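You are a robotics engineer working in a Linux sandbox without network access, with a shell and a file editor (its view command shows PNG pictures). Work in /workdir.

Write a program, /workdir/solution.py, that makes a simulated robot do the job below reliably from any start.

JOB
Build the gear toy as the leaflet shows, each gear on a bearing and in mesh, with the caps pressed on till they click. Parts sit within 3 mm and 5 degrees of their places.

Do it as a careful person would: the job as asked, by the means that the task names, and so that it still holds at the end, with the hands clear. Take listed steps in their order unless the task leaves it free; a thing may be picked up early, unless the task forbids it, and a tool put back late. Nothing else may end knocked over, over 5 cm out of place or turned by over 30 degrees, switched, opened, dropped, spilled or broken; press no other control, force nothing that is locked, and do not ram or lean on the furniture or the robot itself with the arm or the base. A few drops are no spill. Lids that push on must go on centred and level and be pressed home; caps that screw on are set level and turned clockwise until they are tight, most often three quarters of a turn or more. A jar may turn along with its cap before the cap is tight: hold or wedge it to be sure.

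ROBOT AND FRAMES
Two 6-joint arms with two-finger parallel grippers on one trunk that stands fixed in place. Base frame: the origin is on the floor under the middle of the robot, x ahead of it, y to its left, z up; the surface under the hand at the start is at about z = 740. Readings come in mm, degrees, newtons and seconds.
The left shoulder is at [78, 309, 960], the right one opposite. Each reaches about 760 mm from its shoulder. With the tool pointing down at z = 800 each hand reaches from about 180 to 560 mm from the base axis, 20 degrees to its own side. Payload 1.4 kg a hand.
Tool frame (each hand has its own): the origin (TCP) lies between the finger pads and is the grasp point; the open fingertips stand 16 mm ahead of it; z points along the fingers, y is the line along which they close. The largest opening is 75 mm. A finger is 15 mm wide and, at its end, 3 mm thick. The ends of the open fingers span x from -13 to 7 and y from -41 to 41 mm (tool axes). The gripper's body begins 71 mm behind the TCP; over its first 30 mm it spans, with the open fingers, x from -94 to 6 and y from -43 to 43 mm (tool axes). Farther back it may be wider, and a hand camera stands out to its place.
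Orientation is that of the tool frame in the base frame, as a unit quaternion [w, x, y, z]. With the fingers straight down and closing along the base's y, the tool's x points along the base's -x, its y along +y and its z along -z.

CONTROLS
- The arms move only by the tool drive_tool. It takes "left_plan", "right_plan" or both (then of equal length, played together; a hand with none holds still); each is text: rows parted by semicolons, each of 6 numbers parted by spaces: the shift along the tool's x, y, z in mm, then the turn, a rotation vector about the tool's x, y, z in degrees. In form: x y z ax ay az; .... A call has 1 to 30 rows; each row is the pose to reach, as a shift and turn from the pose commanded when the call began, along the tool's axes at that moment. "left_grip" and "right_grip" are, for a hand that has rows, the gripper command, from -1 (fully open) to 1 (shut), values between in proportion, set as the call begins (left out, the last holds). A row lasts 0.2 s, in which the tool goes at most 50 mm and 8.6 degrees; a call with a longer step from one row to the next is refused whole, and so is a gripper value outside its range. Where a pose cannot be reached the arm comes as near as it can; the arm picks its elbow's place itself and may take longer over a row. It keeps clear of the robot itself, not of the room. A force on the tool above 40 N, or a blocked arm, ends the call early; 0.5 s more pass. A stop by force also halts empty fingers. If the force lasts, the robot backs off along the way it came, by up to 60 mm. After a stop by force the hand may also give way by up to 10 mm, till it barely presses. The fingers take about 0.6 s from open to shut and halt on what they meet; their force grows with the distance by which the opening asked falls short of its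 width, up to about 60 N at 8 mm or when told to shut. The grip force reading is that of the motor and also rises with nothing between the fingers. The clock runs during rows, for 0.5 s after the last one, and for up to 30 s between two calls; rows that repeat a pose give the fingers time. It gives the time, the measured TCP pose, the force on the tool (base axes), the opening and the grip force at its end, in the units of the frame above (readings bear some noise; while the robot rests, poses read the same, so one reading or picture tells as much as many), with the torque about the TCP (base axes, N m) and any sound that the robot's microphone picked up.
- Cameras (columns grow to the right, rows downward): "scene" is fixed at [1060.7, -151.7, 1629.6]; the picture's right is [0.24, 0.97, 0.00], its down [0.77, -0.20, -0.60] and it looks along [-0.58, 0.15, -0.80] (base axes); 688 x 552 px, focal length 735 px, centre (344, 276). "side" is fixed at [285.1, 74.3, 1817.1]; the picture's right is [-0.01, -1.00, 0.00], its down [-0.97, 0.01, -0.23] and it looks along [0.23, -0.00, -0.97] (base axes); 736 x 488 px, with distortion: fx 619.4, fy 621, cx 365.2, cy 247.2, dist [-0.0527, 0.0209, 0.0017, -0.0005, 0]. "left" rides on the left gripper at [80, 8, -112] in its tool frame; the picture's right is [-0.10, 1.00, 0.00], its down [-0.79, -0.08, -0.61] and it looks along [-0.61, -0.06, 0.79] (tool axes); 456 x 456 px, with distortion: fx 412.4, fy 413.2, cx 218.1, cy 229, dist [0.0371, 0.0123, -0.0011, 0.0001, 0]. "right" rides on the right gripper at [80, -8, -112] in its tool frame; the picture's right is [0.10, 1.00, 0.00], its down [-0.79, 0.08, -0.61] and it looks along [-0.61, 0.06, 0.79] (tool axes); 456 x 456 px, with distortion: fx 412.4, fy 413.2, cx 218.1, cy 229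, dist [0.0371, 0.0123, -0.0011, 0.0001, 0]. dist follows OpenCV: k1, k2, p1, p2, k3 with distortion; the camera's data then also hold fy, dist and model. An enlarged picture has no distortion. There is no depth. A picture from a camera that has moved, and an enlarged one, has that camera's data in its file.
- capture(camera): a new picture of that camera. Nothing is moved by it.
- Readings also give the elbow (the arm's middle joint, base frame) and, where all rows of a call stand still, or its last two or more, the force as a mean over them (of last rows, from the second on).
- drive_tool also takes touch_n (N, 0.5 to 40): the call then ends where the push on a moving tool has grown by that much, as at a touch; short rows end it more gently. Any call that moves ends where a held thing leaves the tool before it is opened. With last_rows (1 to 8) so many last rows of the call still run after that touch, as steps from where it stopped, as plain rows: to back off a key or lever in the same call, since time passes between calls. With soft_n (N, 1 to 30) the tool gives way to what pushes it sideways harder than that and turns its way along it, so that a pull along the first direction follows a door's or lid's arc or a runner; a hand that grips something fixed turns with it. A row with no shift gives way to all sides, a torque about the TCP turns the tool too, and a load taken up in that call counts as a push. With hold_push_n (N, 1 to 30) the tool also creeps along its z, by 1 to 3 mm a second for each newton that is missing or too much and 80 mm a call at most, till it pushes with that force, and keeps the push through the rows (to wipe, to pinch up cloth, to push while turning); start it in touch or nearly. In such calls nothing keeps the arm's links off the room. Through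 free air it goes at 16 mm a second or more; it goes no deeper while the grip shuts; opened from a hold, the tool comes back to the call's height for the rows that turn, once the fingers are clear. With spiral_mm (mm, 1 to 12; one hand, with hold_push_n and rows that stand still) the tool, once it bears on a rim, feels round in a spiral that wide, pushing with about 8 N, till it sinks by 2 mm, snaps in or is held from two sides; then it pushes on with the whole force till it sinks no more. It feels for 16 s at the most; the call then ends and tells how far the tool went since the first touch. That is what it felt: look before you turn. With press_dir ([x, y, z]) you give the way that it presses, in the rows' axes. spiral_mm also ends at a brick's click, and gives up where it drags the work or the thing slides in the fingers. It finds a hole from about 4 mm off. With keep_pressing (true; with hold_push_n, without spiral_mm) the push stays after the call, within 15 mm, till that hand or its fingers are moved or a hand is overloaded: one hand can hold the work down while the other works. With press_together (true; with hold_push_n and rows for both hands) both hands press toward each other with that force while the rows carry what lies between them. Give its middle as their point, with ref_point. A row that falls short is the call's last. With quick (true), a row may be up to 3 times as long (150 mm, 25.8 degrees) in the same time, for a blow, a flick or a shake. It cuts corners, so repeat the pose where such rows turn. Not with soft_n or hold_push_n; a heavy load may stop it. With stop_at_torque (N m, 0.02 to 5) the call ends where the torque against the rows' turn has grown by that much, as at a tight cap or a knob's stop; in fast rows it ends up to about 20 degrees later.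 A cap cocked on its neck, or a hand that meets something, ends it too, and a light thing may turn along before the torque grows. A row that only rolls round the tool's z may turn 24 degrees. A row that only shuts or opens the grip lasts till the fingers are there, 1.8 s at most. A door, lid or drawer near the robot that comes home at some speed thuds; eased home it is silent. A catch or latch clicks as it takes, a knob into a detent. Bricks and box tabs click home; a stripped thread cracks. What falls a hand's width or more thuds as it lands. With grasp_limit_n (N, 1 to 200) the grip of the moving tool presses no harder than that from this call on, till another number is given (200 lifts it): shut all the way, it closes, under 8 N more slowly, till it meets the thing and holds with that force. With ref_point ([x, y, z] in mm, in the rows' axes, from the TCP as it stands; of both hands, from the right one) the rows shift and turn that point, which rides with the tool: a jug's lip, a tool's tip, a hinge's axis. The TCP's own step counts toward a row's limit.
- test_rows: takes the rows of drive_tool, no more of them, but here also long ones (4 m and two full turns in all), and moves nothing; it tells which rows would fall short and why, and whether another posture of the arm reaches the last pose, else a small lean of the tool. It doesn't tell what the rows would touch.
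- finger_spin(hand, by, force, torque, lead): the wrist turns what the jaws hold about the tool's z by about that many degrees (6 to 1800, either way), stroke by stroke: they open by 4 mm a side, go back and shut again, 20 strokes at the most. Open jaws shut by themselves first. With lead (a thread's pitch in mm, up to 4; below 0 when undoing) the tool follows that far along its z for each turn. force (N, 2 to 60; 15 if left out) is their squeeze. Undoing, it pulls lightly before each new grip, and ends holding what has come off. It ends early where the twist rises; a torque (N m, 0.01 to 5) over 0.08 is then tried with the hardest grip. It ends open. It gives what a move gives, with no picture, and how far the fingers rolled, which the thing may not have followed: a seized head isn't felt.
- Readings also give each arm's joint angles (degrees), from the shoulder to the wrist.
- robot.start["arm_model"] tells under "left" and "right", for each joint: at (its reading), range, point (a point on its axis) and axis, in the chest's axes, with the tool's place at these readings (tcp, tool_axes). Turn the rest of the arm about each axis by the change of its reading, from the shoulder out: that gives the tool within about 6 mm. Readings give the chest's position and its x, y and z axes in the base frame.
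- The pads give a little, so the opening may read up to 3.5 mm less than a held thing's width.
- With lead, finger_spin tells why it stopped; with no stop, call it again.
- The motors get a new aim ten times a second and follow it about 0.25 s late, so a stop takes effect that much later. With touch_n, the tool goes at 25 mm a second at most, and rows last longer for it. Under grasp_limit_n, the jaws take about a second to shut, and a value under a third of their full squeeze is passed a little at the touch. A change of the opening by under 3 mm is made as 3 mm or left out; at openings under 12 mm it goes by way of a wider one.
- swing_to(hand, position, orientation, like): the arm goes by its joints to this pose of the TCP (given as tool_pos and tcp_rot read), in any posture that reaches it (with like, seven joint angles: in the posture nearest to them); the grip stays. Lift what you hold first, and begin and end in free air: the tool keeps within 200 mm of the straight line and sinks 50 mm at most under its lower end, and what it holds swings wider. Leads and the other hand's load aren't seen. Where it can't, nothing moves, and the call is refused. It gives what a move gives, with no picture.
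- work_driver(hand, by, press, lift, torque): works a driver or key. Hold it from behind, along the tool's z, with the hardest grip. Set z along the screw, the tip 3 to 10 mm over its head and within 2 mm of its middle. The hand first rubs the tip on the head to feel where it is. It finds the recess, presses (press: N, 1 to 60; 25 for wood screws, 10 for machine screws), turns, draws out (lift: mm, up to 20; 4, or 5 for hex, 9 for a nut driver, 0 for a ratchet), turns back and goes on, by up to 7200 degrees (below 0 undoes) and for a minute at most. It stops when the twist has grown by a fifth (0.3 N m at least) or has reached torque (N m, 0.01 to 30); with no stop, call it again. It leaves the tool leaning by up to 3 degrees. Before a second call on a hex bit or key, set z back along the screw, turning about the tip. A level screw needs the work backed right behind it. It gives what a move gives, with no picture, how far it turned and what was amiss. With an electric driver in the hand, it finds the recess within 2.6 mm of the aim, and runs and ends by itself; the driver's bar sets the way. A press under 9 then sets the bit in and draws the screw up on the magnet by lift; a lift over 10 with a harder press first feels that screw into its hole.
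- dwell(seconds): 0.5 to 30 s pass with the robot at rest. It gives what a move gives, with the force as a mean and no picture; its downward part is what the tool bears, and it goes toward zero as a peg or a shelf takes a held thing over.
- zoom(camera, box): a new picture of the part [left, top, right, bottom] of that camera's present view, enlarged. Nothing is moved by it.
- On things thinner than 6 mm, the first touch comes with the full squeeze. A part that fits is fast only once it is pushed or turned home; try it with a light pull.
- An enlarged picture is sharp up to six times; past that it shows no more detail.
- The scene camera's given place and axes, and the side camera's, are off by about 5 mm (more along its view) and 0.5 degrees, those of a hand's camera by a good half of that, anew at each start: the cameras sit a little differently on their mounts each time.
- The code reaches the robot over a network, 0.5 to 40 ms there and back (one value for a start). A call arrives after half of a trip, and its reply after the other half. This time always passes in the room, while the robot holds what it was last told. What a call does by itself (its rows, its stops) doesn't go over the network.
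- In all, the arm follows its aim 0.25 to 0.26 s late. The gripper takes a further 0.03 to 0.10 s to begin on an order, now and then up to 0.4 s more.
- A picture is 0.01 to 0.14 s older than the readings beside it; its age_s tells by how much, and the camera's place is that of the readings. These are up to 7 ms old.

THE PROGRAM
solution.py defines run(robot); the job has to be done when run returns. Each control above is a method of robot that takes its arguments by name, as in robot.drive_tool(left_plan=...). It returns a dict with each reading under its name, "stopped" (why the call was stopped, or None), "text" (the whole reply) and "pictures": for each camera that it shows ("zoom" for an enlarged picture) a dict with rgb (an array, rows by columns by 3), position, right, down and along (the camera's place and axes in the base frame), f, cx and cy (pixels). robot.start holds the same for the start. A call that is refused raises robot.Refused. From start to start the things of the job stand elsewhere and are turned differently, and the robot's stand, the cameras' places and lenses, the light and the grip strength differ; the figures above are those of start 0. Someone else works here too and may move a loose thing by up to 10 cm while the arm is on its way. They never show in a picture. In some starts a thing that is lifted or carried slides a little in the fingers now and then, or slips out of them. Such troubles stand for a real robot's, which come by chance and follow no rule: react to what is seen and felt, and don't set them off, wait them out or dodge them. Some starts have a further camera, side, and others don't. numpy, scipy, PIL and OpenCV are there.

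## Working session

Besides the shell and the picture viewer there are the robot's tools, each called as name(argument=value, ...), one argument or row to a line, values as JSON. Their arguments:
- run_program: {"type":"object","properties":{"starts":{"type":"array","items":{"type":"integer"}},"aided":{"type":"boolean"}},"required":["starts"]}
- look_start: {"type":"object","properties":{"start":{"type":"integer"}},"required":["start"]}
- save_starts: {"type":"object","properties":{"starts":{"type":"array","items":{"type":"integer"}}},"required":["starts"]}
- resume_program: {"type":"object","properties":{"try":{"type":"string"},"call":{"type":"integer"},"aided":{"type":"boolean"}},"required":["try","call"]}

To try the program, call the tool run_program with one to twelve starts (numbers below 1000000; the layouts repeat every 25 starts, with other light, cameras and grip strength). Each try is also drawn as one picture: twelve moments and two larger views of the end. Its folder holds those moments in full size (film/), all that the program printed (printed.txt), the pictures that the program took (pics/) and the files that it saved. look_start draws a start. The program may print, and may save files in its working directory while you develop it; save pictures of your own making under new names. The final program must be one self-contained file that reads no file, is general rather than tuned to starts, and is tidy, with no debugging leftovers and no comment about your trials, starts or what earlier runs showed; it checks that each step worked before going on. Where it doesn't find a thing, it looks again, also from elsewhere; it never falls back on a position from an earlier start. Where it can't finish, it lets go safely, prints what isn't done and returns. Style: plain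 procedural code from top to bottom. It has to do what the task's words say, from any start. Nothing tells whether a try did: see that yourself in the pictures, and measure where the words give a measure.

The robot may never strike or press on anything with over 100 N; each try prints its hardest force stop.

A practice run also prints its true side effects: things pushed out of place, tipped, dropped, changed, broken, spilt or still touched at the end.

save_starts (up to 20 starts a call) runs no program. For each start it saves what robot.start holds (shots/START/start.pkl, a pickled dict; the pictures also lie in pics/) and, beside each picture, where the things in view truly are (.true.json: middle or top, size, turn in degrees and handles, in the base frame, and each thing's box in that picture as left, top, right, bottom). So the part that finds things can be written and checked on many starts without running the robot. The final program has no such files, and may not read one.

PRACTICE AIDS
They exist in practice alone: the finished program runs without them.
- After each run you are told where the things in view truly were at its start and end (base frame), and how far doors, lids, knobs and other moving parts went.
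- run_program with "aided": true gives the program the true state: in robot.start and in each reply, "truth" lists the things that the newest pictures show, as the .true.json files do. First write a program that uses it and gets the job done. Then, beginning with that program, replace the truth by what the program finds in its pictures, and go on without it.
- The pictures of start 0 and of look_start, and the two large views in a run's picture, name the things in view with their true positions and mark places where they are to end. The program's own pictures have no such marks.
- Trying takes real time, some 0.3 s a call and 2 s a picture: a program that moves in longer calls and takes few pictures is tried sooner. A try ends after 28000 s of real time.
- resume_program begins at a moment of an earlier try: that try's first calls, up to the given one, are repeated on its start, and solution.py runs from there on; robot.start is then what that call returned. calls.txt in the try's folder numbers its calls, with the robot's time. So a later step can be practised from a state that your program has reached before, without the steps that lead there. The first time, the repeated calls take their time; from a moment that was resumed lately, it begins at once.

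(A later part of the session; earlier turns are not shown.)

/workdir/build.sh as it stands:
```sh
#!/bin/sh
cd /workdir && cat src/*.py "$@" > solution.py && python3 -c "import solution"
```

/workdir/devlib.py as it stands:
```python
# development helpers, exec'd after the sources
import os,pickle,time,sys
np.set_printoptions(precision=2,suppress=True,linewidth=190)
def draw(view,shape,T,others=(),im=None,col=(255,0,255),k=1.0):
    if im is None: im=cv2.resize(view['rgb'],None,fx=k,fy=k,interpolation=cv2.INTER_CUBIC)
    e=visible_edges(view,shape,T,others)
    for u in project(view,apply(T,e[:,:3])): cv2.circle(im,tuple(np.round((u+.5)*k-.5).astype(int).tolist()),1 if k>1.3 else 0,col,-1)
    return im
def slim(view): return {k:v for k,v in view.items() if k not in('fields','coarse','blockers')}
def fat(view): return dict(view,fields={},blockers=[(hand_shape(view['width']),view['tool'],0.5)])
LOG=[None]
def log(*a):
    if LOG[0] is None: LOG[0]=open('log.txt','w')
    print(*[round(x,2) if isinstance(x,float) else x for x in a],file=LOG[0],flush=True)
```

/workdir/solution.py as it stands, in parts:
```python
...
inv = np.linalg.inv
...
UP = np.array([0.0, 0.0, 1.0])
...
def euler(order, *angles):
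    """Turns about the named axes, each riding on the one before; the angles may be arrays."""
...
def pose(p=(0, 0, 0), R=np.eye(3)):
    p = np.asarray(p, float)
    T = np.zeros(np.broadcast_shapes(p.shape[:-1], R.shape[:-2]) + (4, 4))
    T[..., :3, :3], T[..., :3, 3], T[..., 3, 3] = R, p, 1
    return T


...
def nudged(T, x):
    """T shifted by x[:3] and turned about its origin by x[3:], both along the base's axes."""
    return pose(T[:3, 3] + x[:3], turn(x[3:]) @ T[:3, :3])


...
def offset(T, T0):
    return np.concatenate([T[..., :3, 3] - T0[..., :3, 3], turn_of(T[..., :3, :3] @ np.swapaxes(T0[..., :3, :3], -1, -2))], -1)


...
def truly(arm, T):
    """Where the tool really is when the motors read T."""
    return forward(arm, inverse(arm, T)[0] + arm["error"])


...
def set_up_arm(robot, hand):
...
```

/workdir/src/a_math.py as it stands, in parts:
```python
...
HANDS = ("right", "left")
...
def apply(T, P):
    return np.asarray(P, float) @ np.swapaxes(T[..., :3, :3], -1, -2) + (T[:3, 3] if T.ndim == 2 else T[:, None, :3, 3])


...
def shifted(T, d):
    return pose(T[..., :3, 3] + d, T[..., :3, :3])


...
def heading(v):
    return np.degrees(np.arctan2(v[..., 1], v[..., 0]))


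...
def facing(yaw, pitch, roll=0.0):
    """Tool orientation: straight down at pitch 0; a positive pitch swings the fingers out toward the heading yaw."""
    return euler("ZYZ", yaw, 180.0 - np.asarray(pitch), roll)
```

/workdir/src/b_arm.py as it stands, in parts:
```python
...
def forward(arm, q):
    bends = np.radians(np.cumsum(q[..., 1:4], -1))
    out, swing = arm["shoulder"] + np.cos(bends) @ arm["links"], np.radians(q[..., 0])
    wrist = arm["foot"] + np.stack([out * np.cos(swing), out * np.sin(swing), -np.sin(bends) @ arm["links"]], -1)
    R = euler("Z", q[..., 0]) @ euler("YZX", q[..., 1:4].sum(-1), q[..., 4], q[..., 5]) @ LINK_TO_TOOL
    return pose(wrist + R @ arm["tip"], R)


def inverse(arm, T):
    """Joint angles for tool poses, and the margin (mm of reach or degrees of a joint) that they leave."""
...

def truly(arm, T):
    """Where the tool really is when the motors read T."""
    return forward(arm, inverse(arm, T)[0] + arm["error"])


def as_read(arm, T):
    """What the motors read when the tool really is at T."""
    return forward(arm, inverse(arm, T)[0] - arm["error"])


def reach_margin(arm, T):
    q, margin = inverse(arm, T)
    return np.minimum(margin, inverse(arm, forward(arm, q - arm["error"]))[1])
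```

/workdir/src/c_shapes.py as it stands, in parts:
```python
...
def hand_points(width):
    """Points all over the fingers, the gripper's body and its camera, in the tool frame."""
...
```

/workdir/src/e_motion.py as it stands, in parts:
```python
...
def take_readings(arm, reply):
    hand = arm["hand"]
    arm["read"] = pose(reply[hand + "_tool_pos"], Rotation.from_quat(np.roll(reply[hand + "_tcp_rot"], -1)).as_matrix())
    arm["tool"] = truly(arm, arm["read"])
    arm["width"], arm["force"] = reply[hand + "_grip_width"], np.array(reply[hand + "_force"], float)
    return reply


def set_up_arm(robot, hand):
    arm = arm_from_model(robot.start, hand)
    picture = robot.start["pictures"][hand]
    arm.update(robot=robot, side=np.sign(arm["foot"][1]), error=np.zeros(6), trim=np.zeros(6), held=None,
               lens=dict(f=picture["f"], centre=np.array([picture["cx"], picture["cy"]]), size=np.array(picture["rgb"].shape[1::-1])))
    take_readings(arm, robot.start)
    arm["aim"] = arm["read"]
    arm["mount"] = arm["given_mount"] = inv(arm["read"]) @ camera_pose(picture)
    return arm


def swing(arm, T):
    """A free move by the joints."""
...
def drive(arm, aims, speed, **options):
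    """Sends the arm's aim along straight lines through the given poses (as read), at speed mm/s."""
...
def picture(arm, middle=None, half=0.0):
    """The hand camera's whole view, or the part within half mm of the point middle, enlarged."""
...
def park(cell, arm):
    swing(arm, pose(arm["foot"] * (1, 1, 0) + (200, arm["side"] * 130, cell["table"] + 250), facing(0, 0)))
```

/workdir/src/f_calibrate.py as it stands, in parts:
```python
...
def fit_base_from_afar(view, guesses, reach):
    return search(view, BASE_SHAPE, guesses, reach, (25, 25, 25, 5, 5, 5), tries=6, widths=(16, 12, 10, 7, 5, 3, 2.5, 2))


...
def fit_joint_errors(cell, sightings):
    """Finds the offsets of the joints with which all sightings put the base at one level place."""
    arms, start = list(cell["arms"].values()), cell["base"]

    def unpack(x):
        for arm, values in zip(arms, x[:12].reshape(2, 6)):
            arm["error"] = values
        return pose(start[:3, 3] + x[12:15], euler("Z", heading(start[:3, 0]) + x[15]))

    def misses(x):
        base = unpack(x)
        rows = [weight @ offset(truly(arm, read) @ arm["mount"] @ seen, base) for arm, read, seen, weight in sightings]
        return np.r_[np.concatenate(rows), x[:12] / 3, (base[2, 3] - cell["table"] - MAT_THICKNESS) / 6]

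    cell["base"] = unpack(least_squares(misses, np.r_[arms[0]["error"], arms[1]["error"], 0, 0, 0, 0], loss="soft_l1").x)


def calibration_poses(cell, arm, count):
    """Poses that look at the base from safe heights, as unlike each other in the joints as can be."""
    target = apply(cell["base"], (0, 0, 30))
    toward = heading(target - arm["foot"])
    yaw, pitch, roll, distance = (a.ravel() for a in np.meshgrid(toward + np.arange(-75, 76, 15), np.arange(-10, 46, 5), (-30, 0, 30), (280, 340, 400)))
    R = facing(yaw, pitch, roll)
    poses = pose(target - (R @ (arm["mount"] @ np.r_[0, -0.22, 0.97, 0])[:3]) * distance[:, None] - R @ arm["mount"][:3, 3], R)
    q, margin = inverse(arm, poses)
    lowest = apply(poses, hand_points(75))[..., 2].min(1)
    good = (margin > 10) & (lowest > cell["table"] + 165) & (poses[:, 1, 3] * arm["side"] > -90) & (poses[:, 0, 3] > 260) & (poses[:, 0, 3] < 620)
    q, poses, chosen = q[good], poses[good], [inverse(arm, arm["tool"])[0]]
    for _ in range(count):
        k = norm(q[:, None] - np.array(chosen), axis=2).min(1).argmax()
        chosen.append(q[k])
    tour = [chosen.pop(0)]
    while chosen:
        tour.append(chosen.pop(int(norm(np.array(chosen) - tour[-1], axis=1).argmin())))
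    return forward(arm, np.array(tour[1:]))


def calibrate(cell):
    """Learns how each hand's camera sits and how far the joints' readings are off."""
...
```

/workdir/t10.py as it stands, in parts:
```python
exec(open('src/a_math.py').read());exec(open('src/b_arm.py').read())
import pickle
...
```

```bash
cd /workdir && cat > t15.py <<'EOF'
from solution import *
C=pickle.load(open('runs/009_start4/cal.pkl','rb'));s=pickle.load(open('shots/4/start.pkl','rb'))
class R: start=s
B=pose([540,-50,749],euler('Z',-90))
for h,idx in (('right',range(8)),('left',[8,9,10,11,12,13,15])):
    a=set_up_arm(R,h);M=pose([[80.36,-8.34,-107.44],[84.91,9.58,-114.98]][h=='left'],a['mount'][:3,:3])
    D=[(C[k][0]['read'],inv(C[k][0]['T'])@C[k][1][0]) for k in idx]
    for name,sig in (('joints',[0,0,0,0]),('+mountrot',[1,0,0,0]),('+mountpos',[1,1,0,0]),('+scale',[0,0,1,0]),('+baseshift',[0,0,0,1]),('rot+baseshift',[1,0,0,1])):
        def res(x,raw=False):
            a['error']=x[:6];m=M@nudged(np.eye(4),np.r_[x[9:12]*sig[1],x[6:9]*sig[0]])
            r=np.array([offset(truly(a,rd)@m@pose(X[:3,3]*(1+x[12]*sig[2]/100),X[:3,:3]),nudged(B,np.r_[x[13:16]*sig[3],0,0,x[16]])) for rd,X in D])
            return r if raw else np.r_[(r/[1,1,1,.25,.25,.25]).ravel(),x/np.r_[[5]*6,[2]*3,[10]*3,5,[20]*3,.3]]
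        x=least_squares(res,np.zeros(17)).x;print(h,name,np.sqrt((res(x,True)**2).mean(0)),x[:6],x[6:][np.abs(x[6:])>1e-4])
EOF
python3 t15.py
```

```text
right joints [1.17 1.59 1.4  0.32 0.16 0.15] [-0.3  -0.99  1.33 -1.33  1.25 -0.51] [0.11]
right +mountrot [0.82 1.53 1.4  0.35 0.16 0.15] [-0.19 -1.01  1.33 -1.32  1.21 -1.01] [ 0.03 -0.3   0.39  0.21]
right +mountpos [0.54 1.28 1.07 0.12 0.17 0.19] [-0.17 -0.35  0.99 -1.43  1.2  -0.45] [-0.31 -0.04 -0.03 -0.73 -0.5  -3.46  0.15]
right +scale [0.56 1.47 1.12 0.32 0.16 0.15] [-0.27 -0.7   1.3  -1.57  1.24 -0.43] [-0.57  0.07]
right +baseshift [0.54 1.39 0.83 0.31 0.17 0.15] [-0.39 -0.05  1.34 -2.26  1.26 -0.47] [ 4.06  1.05 -5.42  0.  ]
right rot+baseshift [0.6  1.27 0.94 0.24 0.15 0.16] [-0.41  0.12  0.96 -2.    1.23 -0.88] [-0.11 -0.24  0.27  5.22  0.49 -4.34  0.01]
left joints [4.04 3.77 3.72 0.21 0.09 0.26] [-0.25 -3.46  4.38 -5.14 -0.82 -4.65] [-0.93]
left +mountrot [3.78 2.92 3.53 0.42 0.23 0.26] [-0.28 -3.7   4.29 -5.07 -0.76 -4.96] [ 0.48 -0.08  0.05 -0.77]
left +mountpos [2.78 1.38 2.66 0.27 0.27 0.27] [-0.4  -1.97  3.58 -5.56 -0.78 -4.36] [-0.21  0.44 -0.43 -1.1   2.17 -8.92 -0.78]
left +scale [2.79 1.68 2.6  0.22 0.22 0.26] [-0.36 -2.21  3.7  -5.62 -0.77 -4.96] [-1.95 -0.78]
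left +baseshift [1.19 1.32 0.8  0.11 0.09 0.24] [ 0.87  0.1   0.97 -5.39 -1.   -4.56] [20.42 -0.88 -6.6  -0.03]
left rot+baseshift [0.67 0.8  0.94 0.11 0.12 0.25] [ 1.27  0.46  0.78 -5.48 -0.97 -2.66] [-0.13  0.76 -1.34 24.44  3.11 -7.54 -0.04]
```

```bash
cd /workdir && python3 - <<'EOF'
s=open('src/b_arm.py').read()
s=s[:s.index('def truly')]+'''def truly(arm, T):
    """Where the tool really is when the motors read T."""
    return shifted(forward(arm, inverse(arm, T)[0] + arm["error"][:6]), arm["error"][6:])


def as_read(arm, T):
    """What the motors read when the tool really is at T."""
    return forward(arm, inverse(arm, shifted(T, -arm["error"][6:]))[0] - arm["error"][:6])


def reach_margin(arm, T):
    return np.minimum(inverse(arm, shifted(T, -arm["error"][6:]))[1], inverse(arm, as_read(arm, T))[1])


'''
open('src/b_arm.py','w').write(s)
s=open('src/e_motion.py').read().replace('error=np.zeros(6), trim','error=np.zeros(9), trim')
open('src/e_motion.py','w').write(s)
s=open('src/f_calibrate.py').read()
s=s.replace('x[:12].reshape(2, 6)','x[4:].reshape(2, 9)').replace('x[12:15], euler("Z", heading(start[:3, 0]) + x[15])','x[:3], euler("Z", heading(start[:3, 0]) + x[3])')
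s=s.replace('x[:12] / 3, (base','x[4:] / np.tile([1, 1.5, 2, 4, 4, 4, 15, 15, 15], 2), (base').replace('np.r_[arms[0]["error"], arms[1]["error"], 0, 0, 0, 0]','np.r_[0, 0, 0, 0, arms[0]["error"], arms[1]["error"]]')
s=s.replace('''    q, margin = inverse(arm, poses)
''','''    q, margin = inverse(arm, poses)[0], reach_margin(arm, poses)
''').replace('(margin > 10)','(margin > 6)')
open('src/f_calibrate.py','w').write(s)
EOF
cat > exp2.py <<'EOF'
_fj=fit_joint_errors
def fit_joint_errors(cell,s):
    _fj(cell,s);cell['sight']=s
def run(robot):
    t=time.time()
    cell=dict(arms={h:set_up_arm(robot,h) for h in HANDS},table=740.0)
    calibrate(cell)
    r=np.array([offset(truly(a,rd)@a['mount']@seen,cell['base']) for a,rd,seen,w in cell['sight']])
    print(len(r),r.std(0),cell['base'][:3,3],round(heading(cell['base'][:3,0]),1),round(time.time()-t))
    for a in cell['arms'].values(): log(a['error'],a['mount'][:3,3])
    out=[];D=[(a['hand'],rd,seen,None) for a,rd,seen,w in cell['sight']];rng=np.random.default_rng(1)
    for arm in cell['arms'].values():
        for y in (420,250,80):
            try: swing(arm,pose((320,arm['side']*y,990),facing(0,5)));out.append((arm['hand'],slim(picture(arm))))
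            except Trouble as e: log(e)
        n=0
        while n<20:
            target=apply(cell['base'],(0,0,30));R=facing(heading(target-arm['foot'])+rng.uniform(-70,70),rng.uniform(-25,50),rng.uniform(-40,40))
            T=pose(target-(R@(arm['mount']@np.r_[0,rng.uniform(-.3,.2),.97,0])[:3])*rng.uniform(230,420)-R@arm['mount'][:3,3],R)
            if reach_margin(arm,T)<3 or apply(T,hand_points(75))[:,2].min()<885 or T[1,3]*arm['side']<-100 or not 230<T[0,3]<640: continue
            if n%3==0 and inverse(arm,T)[0][2]>35: continue
            if n%3==1 and inverse(arm,T)[0][1:4].sum()<90: continue
            try: swing(arm,T)
            except Trouble as e: log(e);continue
            n+=1
            for k in range(2):
                v=picture(arm);f=fit_base_from_afar(v,[cell['base']],30)
                if f[1]>.45: D.append((arm['hand'],v['read'],inv(v['T'])@f[0],k))
                log(arm['hand'],k,inverse(arm,v['read'])[0].round(1),f[1],offset(f[0],cell['base']).round(1))
                if k==0: robot.dwell(seconds=.6)
        park(cell,arm)
    pickle.dump((dict(cell,sight=None,arms={h:dict(a,robot=None) for h,a in cell['arms'].items()}),out,D),open('survey.pkl','wb'))
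EOF
./build.sh devlib.py exp2.py
```

```text
(no output)
```

run_program(
  starts=[4,9],
)

```text
start 4: the program ran to its end; ended at 220 s after 210 calls; force stops 0; side effects: none; picture: runs/010_start4/film.png
truly, at the start (base frame, mm): gear toy base middle [540.0, -50.0, 798.0], turned -90.0 degrees; skate bearing middle [550.0, -210.0, 760.0], turned -90.0 degrees; double gear middle [665.0, -20.0, 762.0], turned 2.0 degrees; axle spacer middle [665.0, -148.0, 754.0], turned -30.0 degrees; skate bearing middle [538.0, -255.0, 760.0], turned -90.0 degrees; double gear middle [349.0, 109.0, 753.0], turned 168.0 degrees; axle spacer middle [701.0, -240.0, 748.0], turned -90.0 degrees; skate bearing middle [550.0, -300.0, 760.0], turned -90.0 degrees; double gear middle [555.0, 257.0, 762.0], turned 77.0 degrees; axle spacer middle [680.0, -311.0, 765.0], turned -15.0 degrees; skate bearing middle [538.0, -345.0, 760.0], turned -90.0 degrees; double gear middle [694.0, 305.0, 761.0], turned -13.0 degrees; axle spacer middle [594.0, -329.0, 771.0], turned 8.0 degrees; skate bearing middle [550.0, -390.0, 760.0], turned -90.0 degrees; crank gear middle [402.0, 227.0, 768.0], turned 6.0 degrees; axle cap middle [336.0, -243.0, 747.0], turned 69.0 degrees
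truly, at the end (base frame, mm): gear toy base middle [540.0, -50.0, 798.0], turned -90.0 degrees; skate bearing middle [550.0, -210.0, 760.0], turned -90.0 degrees; double gear middle [665.0, -20.0, 762.0], turned 2.0 degrees; axle spacer middle [665.0, -148.0, 754.0], turned -30.0 degrees; skate bearing middle [538.0, -255.0, 760.0], turned -90.0 degrees; double gear middle [349.0, 109.0, 753.0], turned 168.0 degrees; axle spacer middle [701.0, -240.0, 748.0], turned -90.0 degrees; skate bearing middle [550.0, -300.0, 760.0], turned -90.0 degrees; double gear middle [555.0, 257.0, 762.0], turned 77.0 degrees; axle spacer middle [680.0, -311.0, 765.0], turned -15.0 degrees; skate bearing middle [538.0, -345.0, 760.0], turned -90.0 degrees; double gear middle [694.0, 305.0, 761.0], turned -13.0 degrees; axle spacer middle [594.0, -329.0, 771.0], turned 8.0 degrees; skate bearing middle [550.0, -390.0, 760.0], turned -90.0 degrees; crank gear middle [402.0, 227.0, 768.0], turned 6.0 degrees; axle cap middle [336.0, -243.0, 747.0], turned 69.0 degrees
15 [2.37 3.02 3.61 0.3  0.4  0.26] [552.39 -53.93 748.  ] -90.5 42

start 9: the program ran to its end; ended at 172 s after 210 calls; force stops 0; side effects: none; picture: runs/010_start9/film.png
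truly, at the start (base frame, mm): gear toy base middle [540.0, 50.0, 798.0], turned -90.0 degrees; skate bearing middle [550.0, -110.0, 760.0], turned -90.0 degrees; double gear middle [640.0, 134.0, 762.0], turned -100.0 degrees; axle spacer middle [685.0, -163.0, 754.0], turned 49.0 degrees; skate bearing middle [538.0, -155.0, 760.0], turned -90.0 degrees; double gear middle [367.0, 241.0, 758.0], turned -113.0 degrees; axle spacer middle [620.0, 37.0, 760.0], turned 126.0 degrees; skate bearing middle [550.0, -200.0, 760.0], turned -90.0 degrees; double gear middle [540.0, 290.0, 762.0], turned -16.0 degrees; axle spacer middle [637.0, -245.0, 765.0], turned 9.0 degrees; skate bearing middle [538.0, -245.0, 760.0], turned -90.0 degrees; double gear middle [595.0, 407.0, 762.0], turned -31.0 degrees; axle spacer middle [488.0, -94.0, 771.0], turned 176.0 degrees; skate bearing middle [550.0, -290.0, 760.0], turned -90.0 degrees; crank gear middle [435.0, 437.0, 765.0], turned -117.0 degrees; axle cap middle [353.0, -83.0, 747.0], turned 45.0 degrees
truly, at the end (base frame, mm): gear toy base middle [540.0, 50.0, 798.0], turned -90.0 degrees; skate bearing middle [550.0, -110.0, 760.0], turned -90.0 degrees; double gear middle [640.0, 134.0, 762.0], turned -100.0 degrees; axle spacer middle [685.0, -163.0, 754.0], turned 49.0 degrees; skate bearing middle [538.0, -155.0, 760.0], turned -90.0 degrees; double gear middle [367.0, 241.0, 758.0], turned -113.0 degrees; axle spacer middle [620.0, 37.0, 760.0], turned 126.0 degrees; skate bearing middle [550.0, -200.0, 760.0], turned -90.0 degrees; double gear middle [540.0, 290.0, 762.0], turned -16.0 degrees; axle spacer middle [637.0, -245.0, 765.0], turned 9.0 degrees; skate bearing middle [538.0, -245.0, 760.0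], turned -90.0 degrees; double gear middle [595.0, 407.0, 762.0], turned -31.0 degrees; axle spacer middle [488.0, -94.0, 771.0], turned 176.0 degrees; skate bearing middle [550.0, -290.0, 760.0], turned -90.0 degrees; crank gear middle [435.0, 437.0, 765.0], turned -117.0 degrees; axle cap middle [353.0, -83.0, 747.0], turned 45.0 degrees
16 [1.43 2.29 1.7  0.42 0.29 0.23] [536.41  44.84 748.16] -90.2 42
```

```bash
cd /workdir && grep -E '^(left|\[|the)' runs/010_start4/log.txt | cut -c1-150 | head -46; cat > t15.py <<'EOF'
from solution import *
def grav(a,q):
    b=np.radians(np.cumsum(q[1:4]));x=np.cumsum(np.cos(b)*a['links']);T=forward(a,q);Z=euler('Z',q[0]);W=T[:3,3]-T[:3,:3]@a['tip']
    c=(T[:3,:3]@[0,0,75.])@Z  # hand mass centre from the wrist
    pos=np.array([x[0]/2,(x[0]+x[1])/2,(x[1]+x[2])/2,x[2]+c[0]]);m=np.array([1.4,1.0,.5,1.2])*9.8e-3
    t1=m@pos;t2=m[1:]@(pos[1:]-x[0]);t3=m[2:]@(pos[2:]-x[1]);t4=-m[3]*np.cross(c,UP)@(euler('Y',q[1:4].sum())[:,2])
    return np.array([0,t1,t2,t3,t4,0])
for run,B in (('010_start4',pose([540,-50,749],euler('Z',-90))),('010_start9',pose([540,50,749],euler('Z',-90)))):
  cell,out,DD=pickle.load(open(f'runs/{run}/survey.pkl','rb'))
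  for h in HANDS:
    a=cell['arms'][h];M=a['mount'];D=[(inverse(a,rd)[0],X) for hh,rd,X,k in DD if hh==h and k==1];G=[grav(a,q) for q,X in D]
    for name,sig in (('joints+shift',[0,0,0,0,0]),('+mountrot',[1,0,0,0,0]),('+compl',[1,1,0,0,0]),('+backlash',[1,0,1,0,0]),('+both',[1,1,1,0,0]),('+both+mountpos',[1,1,1,1,0]),('+gain',[1,0,0,0,1])):
        def res(x,raw=False):
            m=M@nudged(np.eye(4),np.r_[x[24:27]*sig[3],x[9:12]*sig[0]])
            r=np.array([offset(shifted(forward(a,q+x[:6]+sig[1]*x[12:18]*g+sig[2]*x[18:24]*np.tanh(g/.1)+sig[4]*x[27:33]*np.sin(np.radians(q-[0,-70,70,70,0,0]))),x[6:9])@m@X,B) for (q,X),g in zip(D,G)])
            return r if raw else np.r_[(r/[1,1,1,.25,.25,.25]).ravel(),x/np.r_[[5]*6,[20]*3,[.5]*3,[2]*12,[5]*3,[2]*6]]
        x=least_squares(res,np.zeros(33),loss='soft_l1').x;print(run,h,len(D),name,np.sqrt((res(x,True)**2).mean(0)),x[:9].round(1),x[9:][np.abs(x[9:])>1e-4])
EOF
python3 t15.py
```

```text
[-0.86  0.05  0.84 -1.84  1.31 -0.53  6.08 -1.28  3.  ] [  80.39   -8.34 -107.43]
[ 0.49  0.3   0.09 -4.65 -1.08 -4.47 -6.08  1.28  3.27] [  84.9     9.59 -114.95]
left 0 [-33.  -38.7  29.6  99.   -1.4   4.5] 0.59 [-17.7   9.2 -20.    1.6   2.4  -0. ]
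left 1 [-33.1 -38.8  30.1  98.1  -1.4   4.7] 0.6 [-1.7 -1.7 -0.1  0.1  0.1 -0. ]
left 0 [-28.3 -49.1  46.7  96.8   1.3  24.6] 0.6 [ 0.9 -2.9  1.  -0.6 -0.8 -0.4]
left 1 [-28.3 -49.1  46.4  96.9   1.3  24.6] 0.57 [-1.9 -1.6 -2.5 -0.3 -0.3 -0.4]
left 0 [-38.2 -51.3  44.5  86.9   1.1 -23.8] 0.59 [ 0.2 -0.4  0.5  0.   0.   0.3]
left 1 [-38.4 -51.5  44.5  86.8   1.5 -24.1] 0.6 [-0.8 -1.7  0.3  0.1  0.   0.1]
left 0 [-49.3 -37.2  27.1  86.9  25.7 -38.1] 0.65 [ 2.2  0.7 -0.6  0.  -0.   0.2]
left 1 [-49.3 -37.2  27.1  86.9  25.7 -38.1] 0.63 [ 2.2 -0.4 -0.4 -0.1  0.   0.1]
left 0 [-39.9 -43.   39.2  97.9   1.5 -18.5] 0.65 [-3.5 -2.5  0.3  0.2  0.4  0.3]
left 1 [-39.9 -43.1  39.6  97.9   1.5 -18.6] 0.64 [-3.3 -2.5 -0.6  0.2  0.3  0.2]
left 0 [-45.1 -69.4  84.8  51.5  11.  -37.5] 0.65 [ 0.7 -1.1  0.9  0.  -0.   0.3]
left 1 [-45.1 -69.4  84.8  51.5  11.  -37.5] 0.64 [ 0.6 -1.   0.7  0.1  0.   0.3]
left 0 [-33.2 -38.4  29.6  86.2  -3.5 -14.7] 0.62 [-17.2   9.2 -18.3   1.6   2.3  -0. ]
left 1 [-33.2 -38.5  30.   85.8  -3.5 -14.7] 0.6 [-0.2 -2.2  0.9 -0.1  0.  -0. ]
left 0 [-31.4 -49.5  48.3  95.9   1.2  13.8] 0.64 [ 4.4 -4.1  3.9 -0.9 -1.  -0.4]
left 1 [-31.4 -49.4  47.3  96.6   1.2  13.8] 0.63 [-2.3  1.7 -1.3  0.2  0.3  0.2]
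left 0 [-37.4 -40.3  36.3  75.1   6.1 -26.6] 0.62 [ 2.7  0.4 -0.4  0.  -0.2  0.4]
left 1 [-37.4 -40.4  36.8  74.7   6.  -26.6] 0.62 [ 2.   0.2  0.3  0.  -0.1  0.3]
left 0 [-47.7 -36.8  24.1  93.8  13.9 -64.9] 0.66 [ 2.8 -0.6  0.1 -0.3 -0.   0. ]
left 1 [-47.8 -36.9  24.2  93.8  13.8 -65.1] 0.66 [ 2.  -1.5  0.3 -0.4  0.  -0.1]
left 0 [-36.  -54.4  55.1  93.9   1.6  -2.3] 0.7 [-1.  -2.2  9.2  0.2  0.2  0.7]
left 1 [-35.9 -54.3  54.5  94.1   1.4  -2.4] 0.68 [-5.8  2.4  1.3  0.8  1.   0.8]
left 0 [-45.4 -72.   81.7  60.5  16.3   0.6] 0.62 [0.6 0.9 0.2 0.2 0.  0.3]
left 1 [-45.4 -71.9  81.7  60.5  16.3   0.6] 0.62 [0.2 1.1 0.1 0.2 0.  0.3]
left 0 [-33.5 -36.2  28.4  93.2   2.2  20.8] 0.56 [-19.6  11.9 -24.2   1.9   2.6  -0. ]
left 1 [-33.5 -36.5  29.2  92.5   2.3  20.9] 0.6 [ 0.1 -0.9  0.2 -0.1 -0.1 -0.1]
left 0 [-28.1 -43.9  40.5  97.9   1.4  27. ] 0.56 [-7.9 10.1 11.5  1.8  1.3  2.2]
left 1 [-28.1 -44.   40.3  97.9   1.4  26.9] 0.57 [-3.7  0.5 -0.1  0.1  0.3 -0. ]
left 0 [-55.  -62.1  75.5  55.5  30.8 -35.4] 0.62 [ 6.9 -7.4  9.6 -1.1 -0.7  0.4]
left 1 [-55.1 -62.   75.1  55.7  30.8 -35.5] 0.62 [ 0.9 -0.9  0.3 -0.  -0.   0.2]
left 0 [-47.8 -39.1  30.5  98.5   5.9 -49.3] 0.66 [ -8.5   4.7 -11.4   1.    1.3  -0. ]
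left 1 [-47.8 -39.1  30.7  98.5   5.9 -49.3] 0.67 [-1.3 -3.8 -1.  -0.5  0.3 -0.3]
left 0 [-35.5 -45.   43.5  96.7   1.6  -0.7] 0.65 [-3.9 -0.7  0.4  0.2  0.5  0.2]
left 1 [-35.5 -44.9  43.2  96.9   1.4  -0.6] 0.65 [-4.8  1.4  1.4  1.   0.9  1.1]
left 0 [-27.4 -57.9  69.   52.3 -13.9  10.7] 0.61 [-0.4 -1.6  0.3 -0.2 -0.2 -0.2]
left 1 [-27.4 -57.9  69.   52.3 -13.9  10.7] 0.61 [-0.3 -1.3  0.2 -0.1 -0.1 -0.2]
left 0 [-44.8 -47.2  26.3  96.8  14.   -1.1] 0.6 [ 0.3  1.6 -0.5  0.3  0.   0.3]
left 1 [-44.8 -47.1  26.4  96.9  14.   -1.1] 0.62 [0.7 0.6 0.4 0.3 0.1 0.3]
left 0 [-37.7 -43.9  40.6  98.2   0.5 -10.7] 0.65 [-2.6 -2.2 -1.8 -0.2  0.3 -0. ]
left 1 [-37.7 -43.8  40.6  98.3   0.5 -10.6] 0.65 [-3.  -1.2 -1.5  0.1  0.4  0.1]
010_start4 right 20 joints+shift [1.45 1.87 2.06 0.65 0.35 0.48] [-0.3 -0.1  0.8 -1.6  1.2 -0.2 -2.6 -2.   3.6] []
010_start4 right 20 +mountrot [1.44 1.86 2.09 0.62 0.36 0.49] [-0.3 -0.   0.8 -1.6  1.3 -0.1 -2.5 -2.1  3.6] [-0.02 -0.01 -0.12]
010_start4 right 20 +compl [1.36 1.87 1.83 0.62 0.36 0.49] [-0.3  0.  -4.7 -1.3  1.3 -0.2 -3.8 -2.5  4.4] [ 0.   -0.06 -0.07  0.03  0.88 -0.62 -0.19]
010_start4 right 20 +backlash [1.35 1.84 2.05 0.63 0.37 0.49] [-0.3 -0.   0.7 -1.6  1.3 -0.2 -2.6 -2.   4.1] [-0.05 -0.03 -0.13 -0.    0.11  0.04  0.05]
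010_start4 right 20 +both [1.38 1.81 1.85 0.62 0.36 0.49] [-0.2 -0.3 -4.2 -1.   1.3 -0.2 -3.  -2.6  2.6] [-0.03 -0.06 -0.08  0.05  0.87 -0.41 -0.77 -0.05 -0.53 -0.09  0.19]
010_start4 right 20 +both+mountpos [1.35 1.8  1.76 0.57 0.37 0.49] [-0.2 -1.1 -2.4 -0.8  1.2 -0.1  0.7 -0.4 -3.2] [-0.18 -0.08 -0.06  0.08  0.59 -0.35 -0.93 -0.17 -0.35 -0.1   0.15  0.07  0.84 -4.18]
010_start4 right 20 +gain [1.33 1.86 2.04 0.63 0.37 0.49] [-0.4 -0.3  0.5 -1.1  1.3 -0.2 -2.  -1.2  1.4] [ 0.01 -0.04 -0.08  0.28 -0.02 -0.25 -0.52  0.18  0.1 ]
010_start4 left 20 joints+shift [1.94 1.63 0.95 0.37 0.31 0.34] [  0.4   0.2  -0.   -4.5  -1.   -4.9 -18.1   5.9   2.7] []
010_start4 left 20 +mountrot [1.62 1.44 0.89 0.35 0.29 0.34] [  0.2   0.5  -0.3  -4.2  -1.2  -4.9 -17.5   6.7   2.9] [-0.36  0.32 -0.01]
010_start4 left 20 +compl [0.95 1.27 0.93 0.31 0.25 0.34] [  0.4   0.6  -0.5  -3.9  -1.   -4.8 -18.7   5.8   1.8] [-0.39  0.2  -0.15  0.01 -0.07  0.56  0.83]
010_start4 left 20 +backlash [0.93 1.18 0.93 0.3  0.24 0.33] [  0.3   0.5  -0.2  -4.4  -0.9  -4.9 -18.2   6.1   3.9] [-0.36  0.13 -0.14  0.08 -0.04  0.22  0.24]
010_start4 left 20 +both [0.93 1.19 0.9  0.3  0.24 0.33] [  0.3   0.7  -0.   -4.5  -0.9  -4.8 -18.4   6.1   4.5] [-0.37  0.14 -0.15 -0.01 -0.05 -0.02  0.15  0.1  -0.    0.24  0.2 ]
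010_start4 left 20 +both+mountpos [0.9  1.2  0.9  0.3  0.24 0.33] [  0.4   0.6  -0.   -4.3  -0.9  -5.  -18.1   5.5   2.5] [-0.36  0.03 -0.04 -0.01 -0.05 -0.07  0.03  0.09 -0.01  0.23  0.19  0.58  0.8  -1.15]
010_start4 left 20 +gain [0.99 1.25 0.96 0.31 0.25 0.34] [  0.8  -0.4  -0.4  -3.1  -1.   -4.7 -15.8   3.2  -3.4] [-0.37  0.23 -0.17  0.59 -0.23 -0.8  -1.1  -0.6   0.13]
010_start9 right 20 joints+shift [1.37 2.18 2.08 0.38 0.42 0.24] [ 0.7 -0.5  1.2 -2.3 -2.4 -1.7 -4.   2.5  1.9] []
010_start9 right 20 +mountrot [1.21 1.63 2.11 0.2  0.42 0.25] [ 0.9 -0.1  1.  -2.2 -2.1 -1.4 -3.8  1.3  3.5] [-0.4  -0.19 -0.4 ]
010_start9 right 20 +compl [1.12 1.59 2.03 0.2  0.43 0.25] [ 0.9  0.4 -1.9 -2.2 -2.2 -1.4 -5.1  0.6  5.3] [-0.44 -0.17 -0.34 -0.    0.45 -0.26  0.1 ]
010_start9 right 20 +backlash [1.19 1.64 2.08 0.21 0.43 0.25] [ 0.8 -0.   0.9 -2.3 -2.1 -1.4 -4.1  1.5  3.7] [-0.41 -0.2  -0.37 -0.01  0.14  0.04  0.02]
010_start9 right 20 +both [1.12 1.5  2.04 0.2  0.41 0.25] [ 1.   0.1 -1.9 -2.  -2.2 -1.3 -4.2 -0.   3.6] [-0.37 -0.15 -0.39  0.02  0.47  0.05  0.92  0.01 -0.29 -0.11 -0.23]
010_start9 right 20 +both+mountpos [1.12 1.54 2.04 0.19 0.39 0.25] [ 1.  -0.3 -1.6 -1.7 -2.2 -1.4 -2.6  0.7 -0.4] [-0.38 -0.29 -0.26  0.03  0.4   0.05  0.84 -0.04 -0.24 -0.13 -0.26  0.64  0.96 -2.1 ]
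010_start9 right 20 +gain [1.14 1.62 2.04 0.2  0.43 0.25] [ 0.4 -0.7  0.9 -1.3 -2.2 -1.5 -2.1  2.9 -1.5] [-0.45 -0.23 -0.29  0.77  0.21 -0.11 -0.47  0.08  0.19]
010_start9 left 20 joints+shift [1.1  1.02 0.89 0.25 0.21 0.14] [ 0.3  0.2 -0.4  4.3 -1.3 -1.6 16.4  4.5 -3.6] []
010_start9 left 20 +mountrot [1.09 1.07 0.91 0.2  0.21 0.14] [ 0.4  0.4 -0.4  4.3 -1.4 -1.8 16.   4.5 -2.8] [-0.15 -0.09  0.18]
010_start9 left 20 +compl [0.73 0.85 0.78 0.2  0.17 0.14] [ 0.4 -0.7 -0.9  4.4 -1.4 -1.7 18.   3.6 -5.1] [-0.16 -0.    0.22  0.05  0.15  0.27  1.04]
010_start9 left 20 +backlash [0.74 0.79 0.83 0.17 0.18 0.15] [ 0.4  0.2 -0.1  4.  -1.4 -1.8 16.6  4.4 -2.3] [-0.23 -0.04  0.24  0.04 -0.01  0.21  0.19]
010_start9 left 20 +both [0.65 0.78 0.79 0.19 0.17 0.15] [ 0.4 -0.6 -0.7  4.1 -1.4 -1.8 18.2  3.7 -3.9] [-0.18 -0.02  0.24  0.04  0.19 -0.04 -0.86 -0.09 -0.11  0.16  0.32]
010_start9 left 20 +both+mountpos [0.63 0.68 0.8  0.11 0.18 0.15] [ 0.3 -1.   1.   4.4 -1.5 -1.6 21.5  2.4 -7.1] [-0.36  0.11  0.09  0.06 -0.12  0.13 -0.86 -0.15  0.15  0.16  0.29 -0.7  -0.67 -2.65]
010_start9 left 20 +gain [0.71 0.9  0.79 0.19 0.18 0.14] [ 0.8 -1.1  0.5  4.9 -1.4 -1.7 21.   2.  -8. ] [-0.2  -0.    0.18  0.87  0.2  -0.59 -0.94 -0.68  0.21]
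```

```bash
cd /workdir; cat > exp2.py <<'EOF'
def run(robot):
    cell=dict(arms={h:set_up_arm(robot,h) for h in HANDS},table=740.0)
    for a in cell['arms'].values(): park(cell,a)
    a=cell['arms']['left'];t0=0
    Q=[[-33,-38.7,29.6,98,-1.4,4.5],[-45,-72,82,60,16,0],[-33.3,-36.5,29,92.5,2.3,21],[-28,-44,40,98,1.4,27],[-55,-62,75,55,31,-35],[-36,-54,55,94,1.5,-2]]
    for mode in ('swing','drive'):
      for q in Q:
        T=forward(a,np.array(q,float))
        if mode=='swing': swing(a,T)
        else: drive(a,[T],150)
        out=[offset(a['read'],T)[:3].round(1)]
        for k in range(5):
            r=take_readings(a,robot.dwell(seconds=.5));out.append(offset(a['read'],T)[:3].round(1))
        log(mode,round(r['t']-t0-2.5,1),*out);t0=r['t']
    T=pose((450,200,880),facing(-15,20));swing(a,T)
    for d in [(0,0,-30),(0,0,-10),(1,0,0),(0,1,0),(0,0,-5),(-1,-1,0),(0,0,-5),(0,0,-5),(0,0,-5),(0,0,0),(0,0,0)]:
        T=shifted(T,d);drive(a,[T],60);out=[offset(a['read'],T)[:3].round(1)]
        for k in range(4):
            r=take_readings(a,robot.dwell(seconds=.5));out.append(offset(a['read'],T)[:3].round(1))
        log(d,*out)
EOF
./build.sh devlib.py exp2.py
```

```text
(no output)
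```

run_program(
  starts=[4],
)

```text
start 4: the program ran to its end; ended at 132 s after 130 calls; force stops 0; side effects: none; picture: runs/011_start4/film.png
truly, at the start (base frame, mm): gear toy base middle [540.0, -50.0, 798.0], turned -90.0 degrees; skate bearing middle [550.0, -210.0, 760.0], turned -90.0 degrees; double gear middle [665.0, -20.0, 762.0], turned 2.0 degrees; axle spacer middle [665.0, -148.0, 754.0], turned -30.0 degrees; skate bearing middle [538.0, -255.0, 760.0], turned -90.0 degrees; double gear middle [349.0, 109.0, 753.0], turned 168.0 degrees; axle spacer middle [701.0, -240.0, 748.0], turned -90.0 degrees; skate bearing middle [550.0, -300.0, 760.0], turned -90.0 degrees; double gear middle [555.0, 257.0, 762.0], turned 77.0 degrees; axle spacer middle [680.0, -311.0, 765.0], turned -15.0 degrees; skate bearing middle [538.0, -345.0, 760.0], turned -90.0 degrees; double gear middle [694.0, 305.0, 761.0], turned -13.0 degrees; axle spacer middle [594.0, -329.0, 771.0], turned 8.0 degrees; skate bearing middle [550.0, -390.0, 760.0], turned -90.0 degrees; crank gear middle [402.0, 227.0, 768.0], turned 6.0 degrees; axle cap middle [336.0, -243.0, 747.0], turned 69.0 degrees
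truly, at the end (base frame, mm): gear toy base middle [540.0, -50.0, 798.0], turned -90.0 degrees; skate bearing middle [550.0, -210.0, 760.0], turned -90.0 degrees; double gear middle [665.0, -20.0, 762.0], turned 2.0 degrees; axle spacer middle [665.0, -148.0, 754.0], turned -30.0 degrees; skate bearing middle [538.0, -255.0, 760.0], turned -90.0 degrees; double gear middle [349.0, 109.0, 753.0], turned 168.0 degrees; axle spacer middle [701.0, -240.0, 748.0], turned -90.0 degrees; skate bearing middle [550.0, -300.0, 760.0], turned -90.0 degrees; double gear middle [555.0, 257.0, 762.0], turned 77.0 degrees; axle spacer middle [680.0, -311.0, 765.0], turned -15.0 degrees; skate bearing middle [538.0, -345.0, 760.0], turned -90.0 degrees; double gear middle [694.0, 305.0, 761.0], turned -13.0 degrees; axle spacer middle [594.0, -329.0, 771.0], turned 8.0 degrees; skate bearing middle [550.0, -390.0, 760.0], turned -90.0 degrees; crank gear middle [402.0, 227.0, 768.0], turned 6.0 degrees; axle cap middle [336.0, -243.0, 747.0], turned 69.0 degrees
```

```bash
cd /workdir && cat runs/011_start4/log.txt
```

```text
swing 6.3 [-1.7  2.3  3.8] [-1.4  0.6  2. ] [-1.4  0.6  1.9] [-1.4  0.6  1.9] [-1.4  0.6  1.8] [-1.5  0.6  1.7]
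swing 3.8 [-0.3 -0.8 -3.1] [ 0.4 -1.5 -1.7] [ 0.4 -1.6 -1.6] [ 0.5 -1.6 -1.4] [ 0.5 -1.7 -1.4] [ 0.5 -1.7 -1.3]
swing 3.9 [-2.6  2.3  1.5] [-1.2  1.7  0.2] [-1.2  1.7  0.1] [-1.2  1.7  0.1] [-1.2  1.7  0.1] [-1.3  1.7  0.1]
swing 3.3 [ 1.3 -0.6 -1.7] [ 1.1  0.  -1. ] [ 1.1  0.  -1. ] [ 1.1  0.  -1. ] [ 1.   0.  -0.9] [ 1.   0.  -0.9]
swing 3.6 [-0.5  0.7 -3.8] [-0.2 -1.2 -1.8] [-0.2 -1.3 -1.7] [-0.2 -1.3 -1.6] [-0.2 -1.4 -1.5] [-0.1 -1.4 -1.5]
swing 3.5 [-0.1 -0.2  1.4] [-0.2  0.7  1.3] [-0.2  0.7  1.2] [-0.3  0.7  1.2] [-0.3  0.7  1.2] [-0.3  0.7  1.1]
drive 3.6 [ 0.  -0.3  1.8] [ 0.  -0.6  0.3] [ 0.  -0.6  0.2] [-0.1 -0.6  0.2] [-0.1 -0.6  0.1] [-0.1 -0.5  0.1]
drive 3.8 [-2.   1.3 -2.4] [-1.6  0.7 -1.6] [-1.5  0.6 -1.5] [-1.4  0.6 -1.4] [-1.4  0.5 -1.3] [-1.3  0.5 -1.2]
drive 3.8 [-2.1  0.5  0.1] [-1.7  0.1 -0.2] [-1.7  0.1 -0.2] [-1.7  0.1 -0.2] [-1.7  0.1 -0.2] [-1.7  0.1 -0.2]
drive 3.7 [ 0.9 -0.7 -0.4] [ 0.7 -0.4 -0.4] [ 0.6 -0.4 -0.4] [ 0.6 -0.4 -0.4] [ 0.6 -0.4 -0.4] [ 0.6 -0.4 -0.4]
drive 4.8 [-1.7 -1.2  2. ] [-1.8 -1.1  1.7] [-1.9 -1.1  1.7] [-1.9 -1.1  1.7] [-1.9 -1.   1.6] [-1.9 -1.   1.6]
drive 4.4 [0.4 0.4 1.1] [0.6 0.3 1. ] [0.6 0.3 1. ] [0.6 0.3 1. ] [0.6 0.3 1. ] [0.7 0.3 1. ]
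(0, 0, -30) [0.1 1.3 1.8] [0.  1.3 1.7] [0.  1.3 1.7] [-0.1  1.3  1.6] [-0.1  1.3  1.5]
(0, 0, -10) [-0.7  1.7  1.4] [-0.7  1.8  1.4] [-0.8  1.8  1.3] [-0.8  1.8  1.3] [-0.9  1.8  1.2]
(1, 0, 0) [-1.7  1.5  0.4] [-1.7  1.5  0.5] [-1.6  1.5  0.5] [-1.5  1.5  0.5] [-1.5  1.5  0.5]
(0, 1, 0) [-1.1  1.4  0.7] [-1.   1.4  0.7] [-1.   1.4  0.7] [-0.9  1.4  0.7] [-0.9  1.4  0.7]
(0, 0, -5) [-0.6  1.4  1.7] [-0.7  1.4  1.7] [-0.7  1.5  1.6] [-0.8  1.5  1.5] [-0.8  1.5  1.5]
(-1, -1, 0) [-0.7  1.1  0.5] [-0.7  1.1  0.4] [-0.8  1.1  0.4] [-0.8  1.1  0.3] [-0.9  1.1  0.3]
(0, 0, -5) [-0.5  1.5  1.2] [-0.5  1.5  1.2] [-0.6  1.5  1.1] [-0.6  1.5  1. ] [-0.7  1.5  1. ]
(0, 0, -5) [-0.5  1.3  1. ] [-0.5  1.3  0.9] [-0.6  1.3  0.9] [-0.6  1.4  0.8] [-0.7  1.4  0.8]
(0, 0, -5) [-0.6  0.5  1.2] [-0.7  0.5  1. ] [-0.8  0.5  0.9] [-0.7  0.8  0.7] [-0.7  0.8  0.7]
(0, 0, 0) [-0.7  0.8  0.7] [-0.7  0.8  0.7] [-0.7  0.8  0.7] [-0.6  0.8  0.5] [-0.6  0.8  0.5]
(0, 0, 0) [-0.6  0.7  0.5] [-0.6  0.7  0.5] [-0.6  0.7  0.5] [-0.5  0.7  0.5] [-0.5  0.7  0.4]
```

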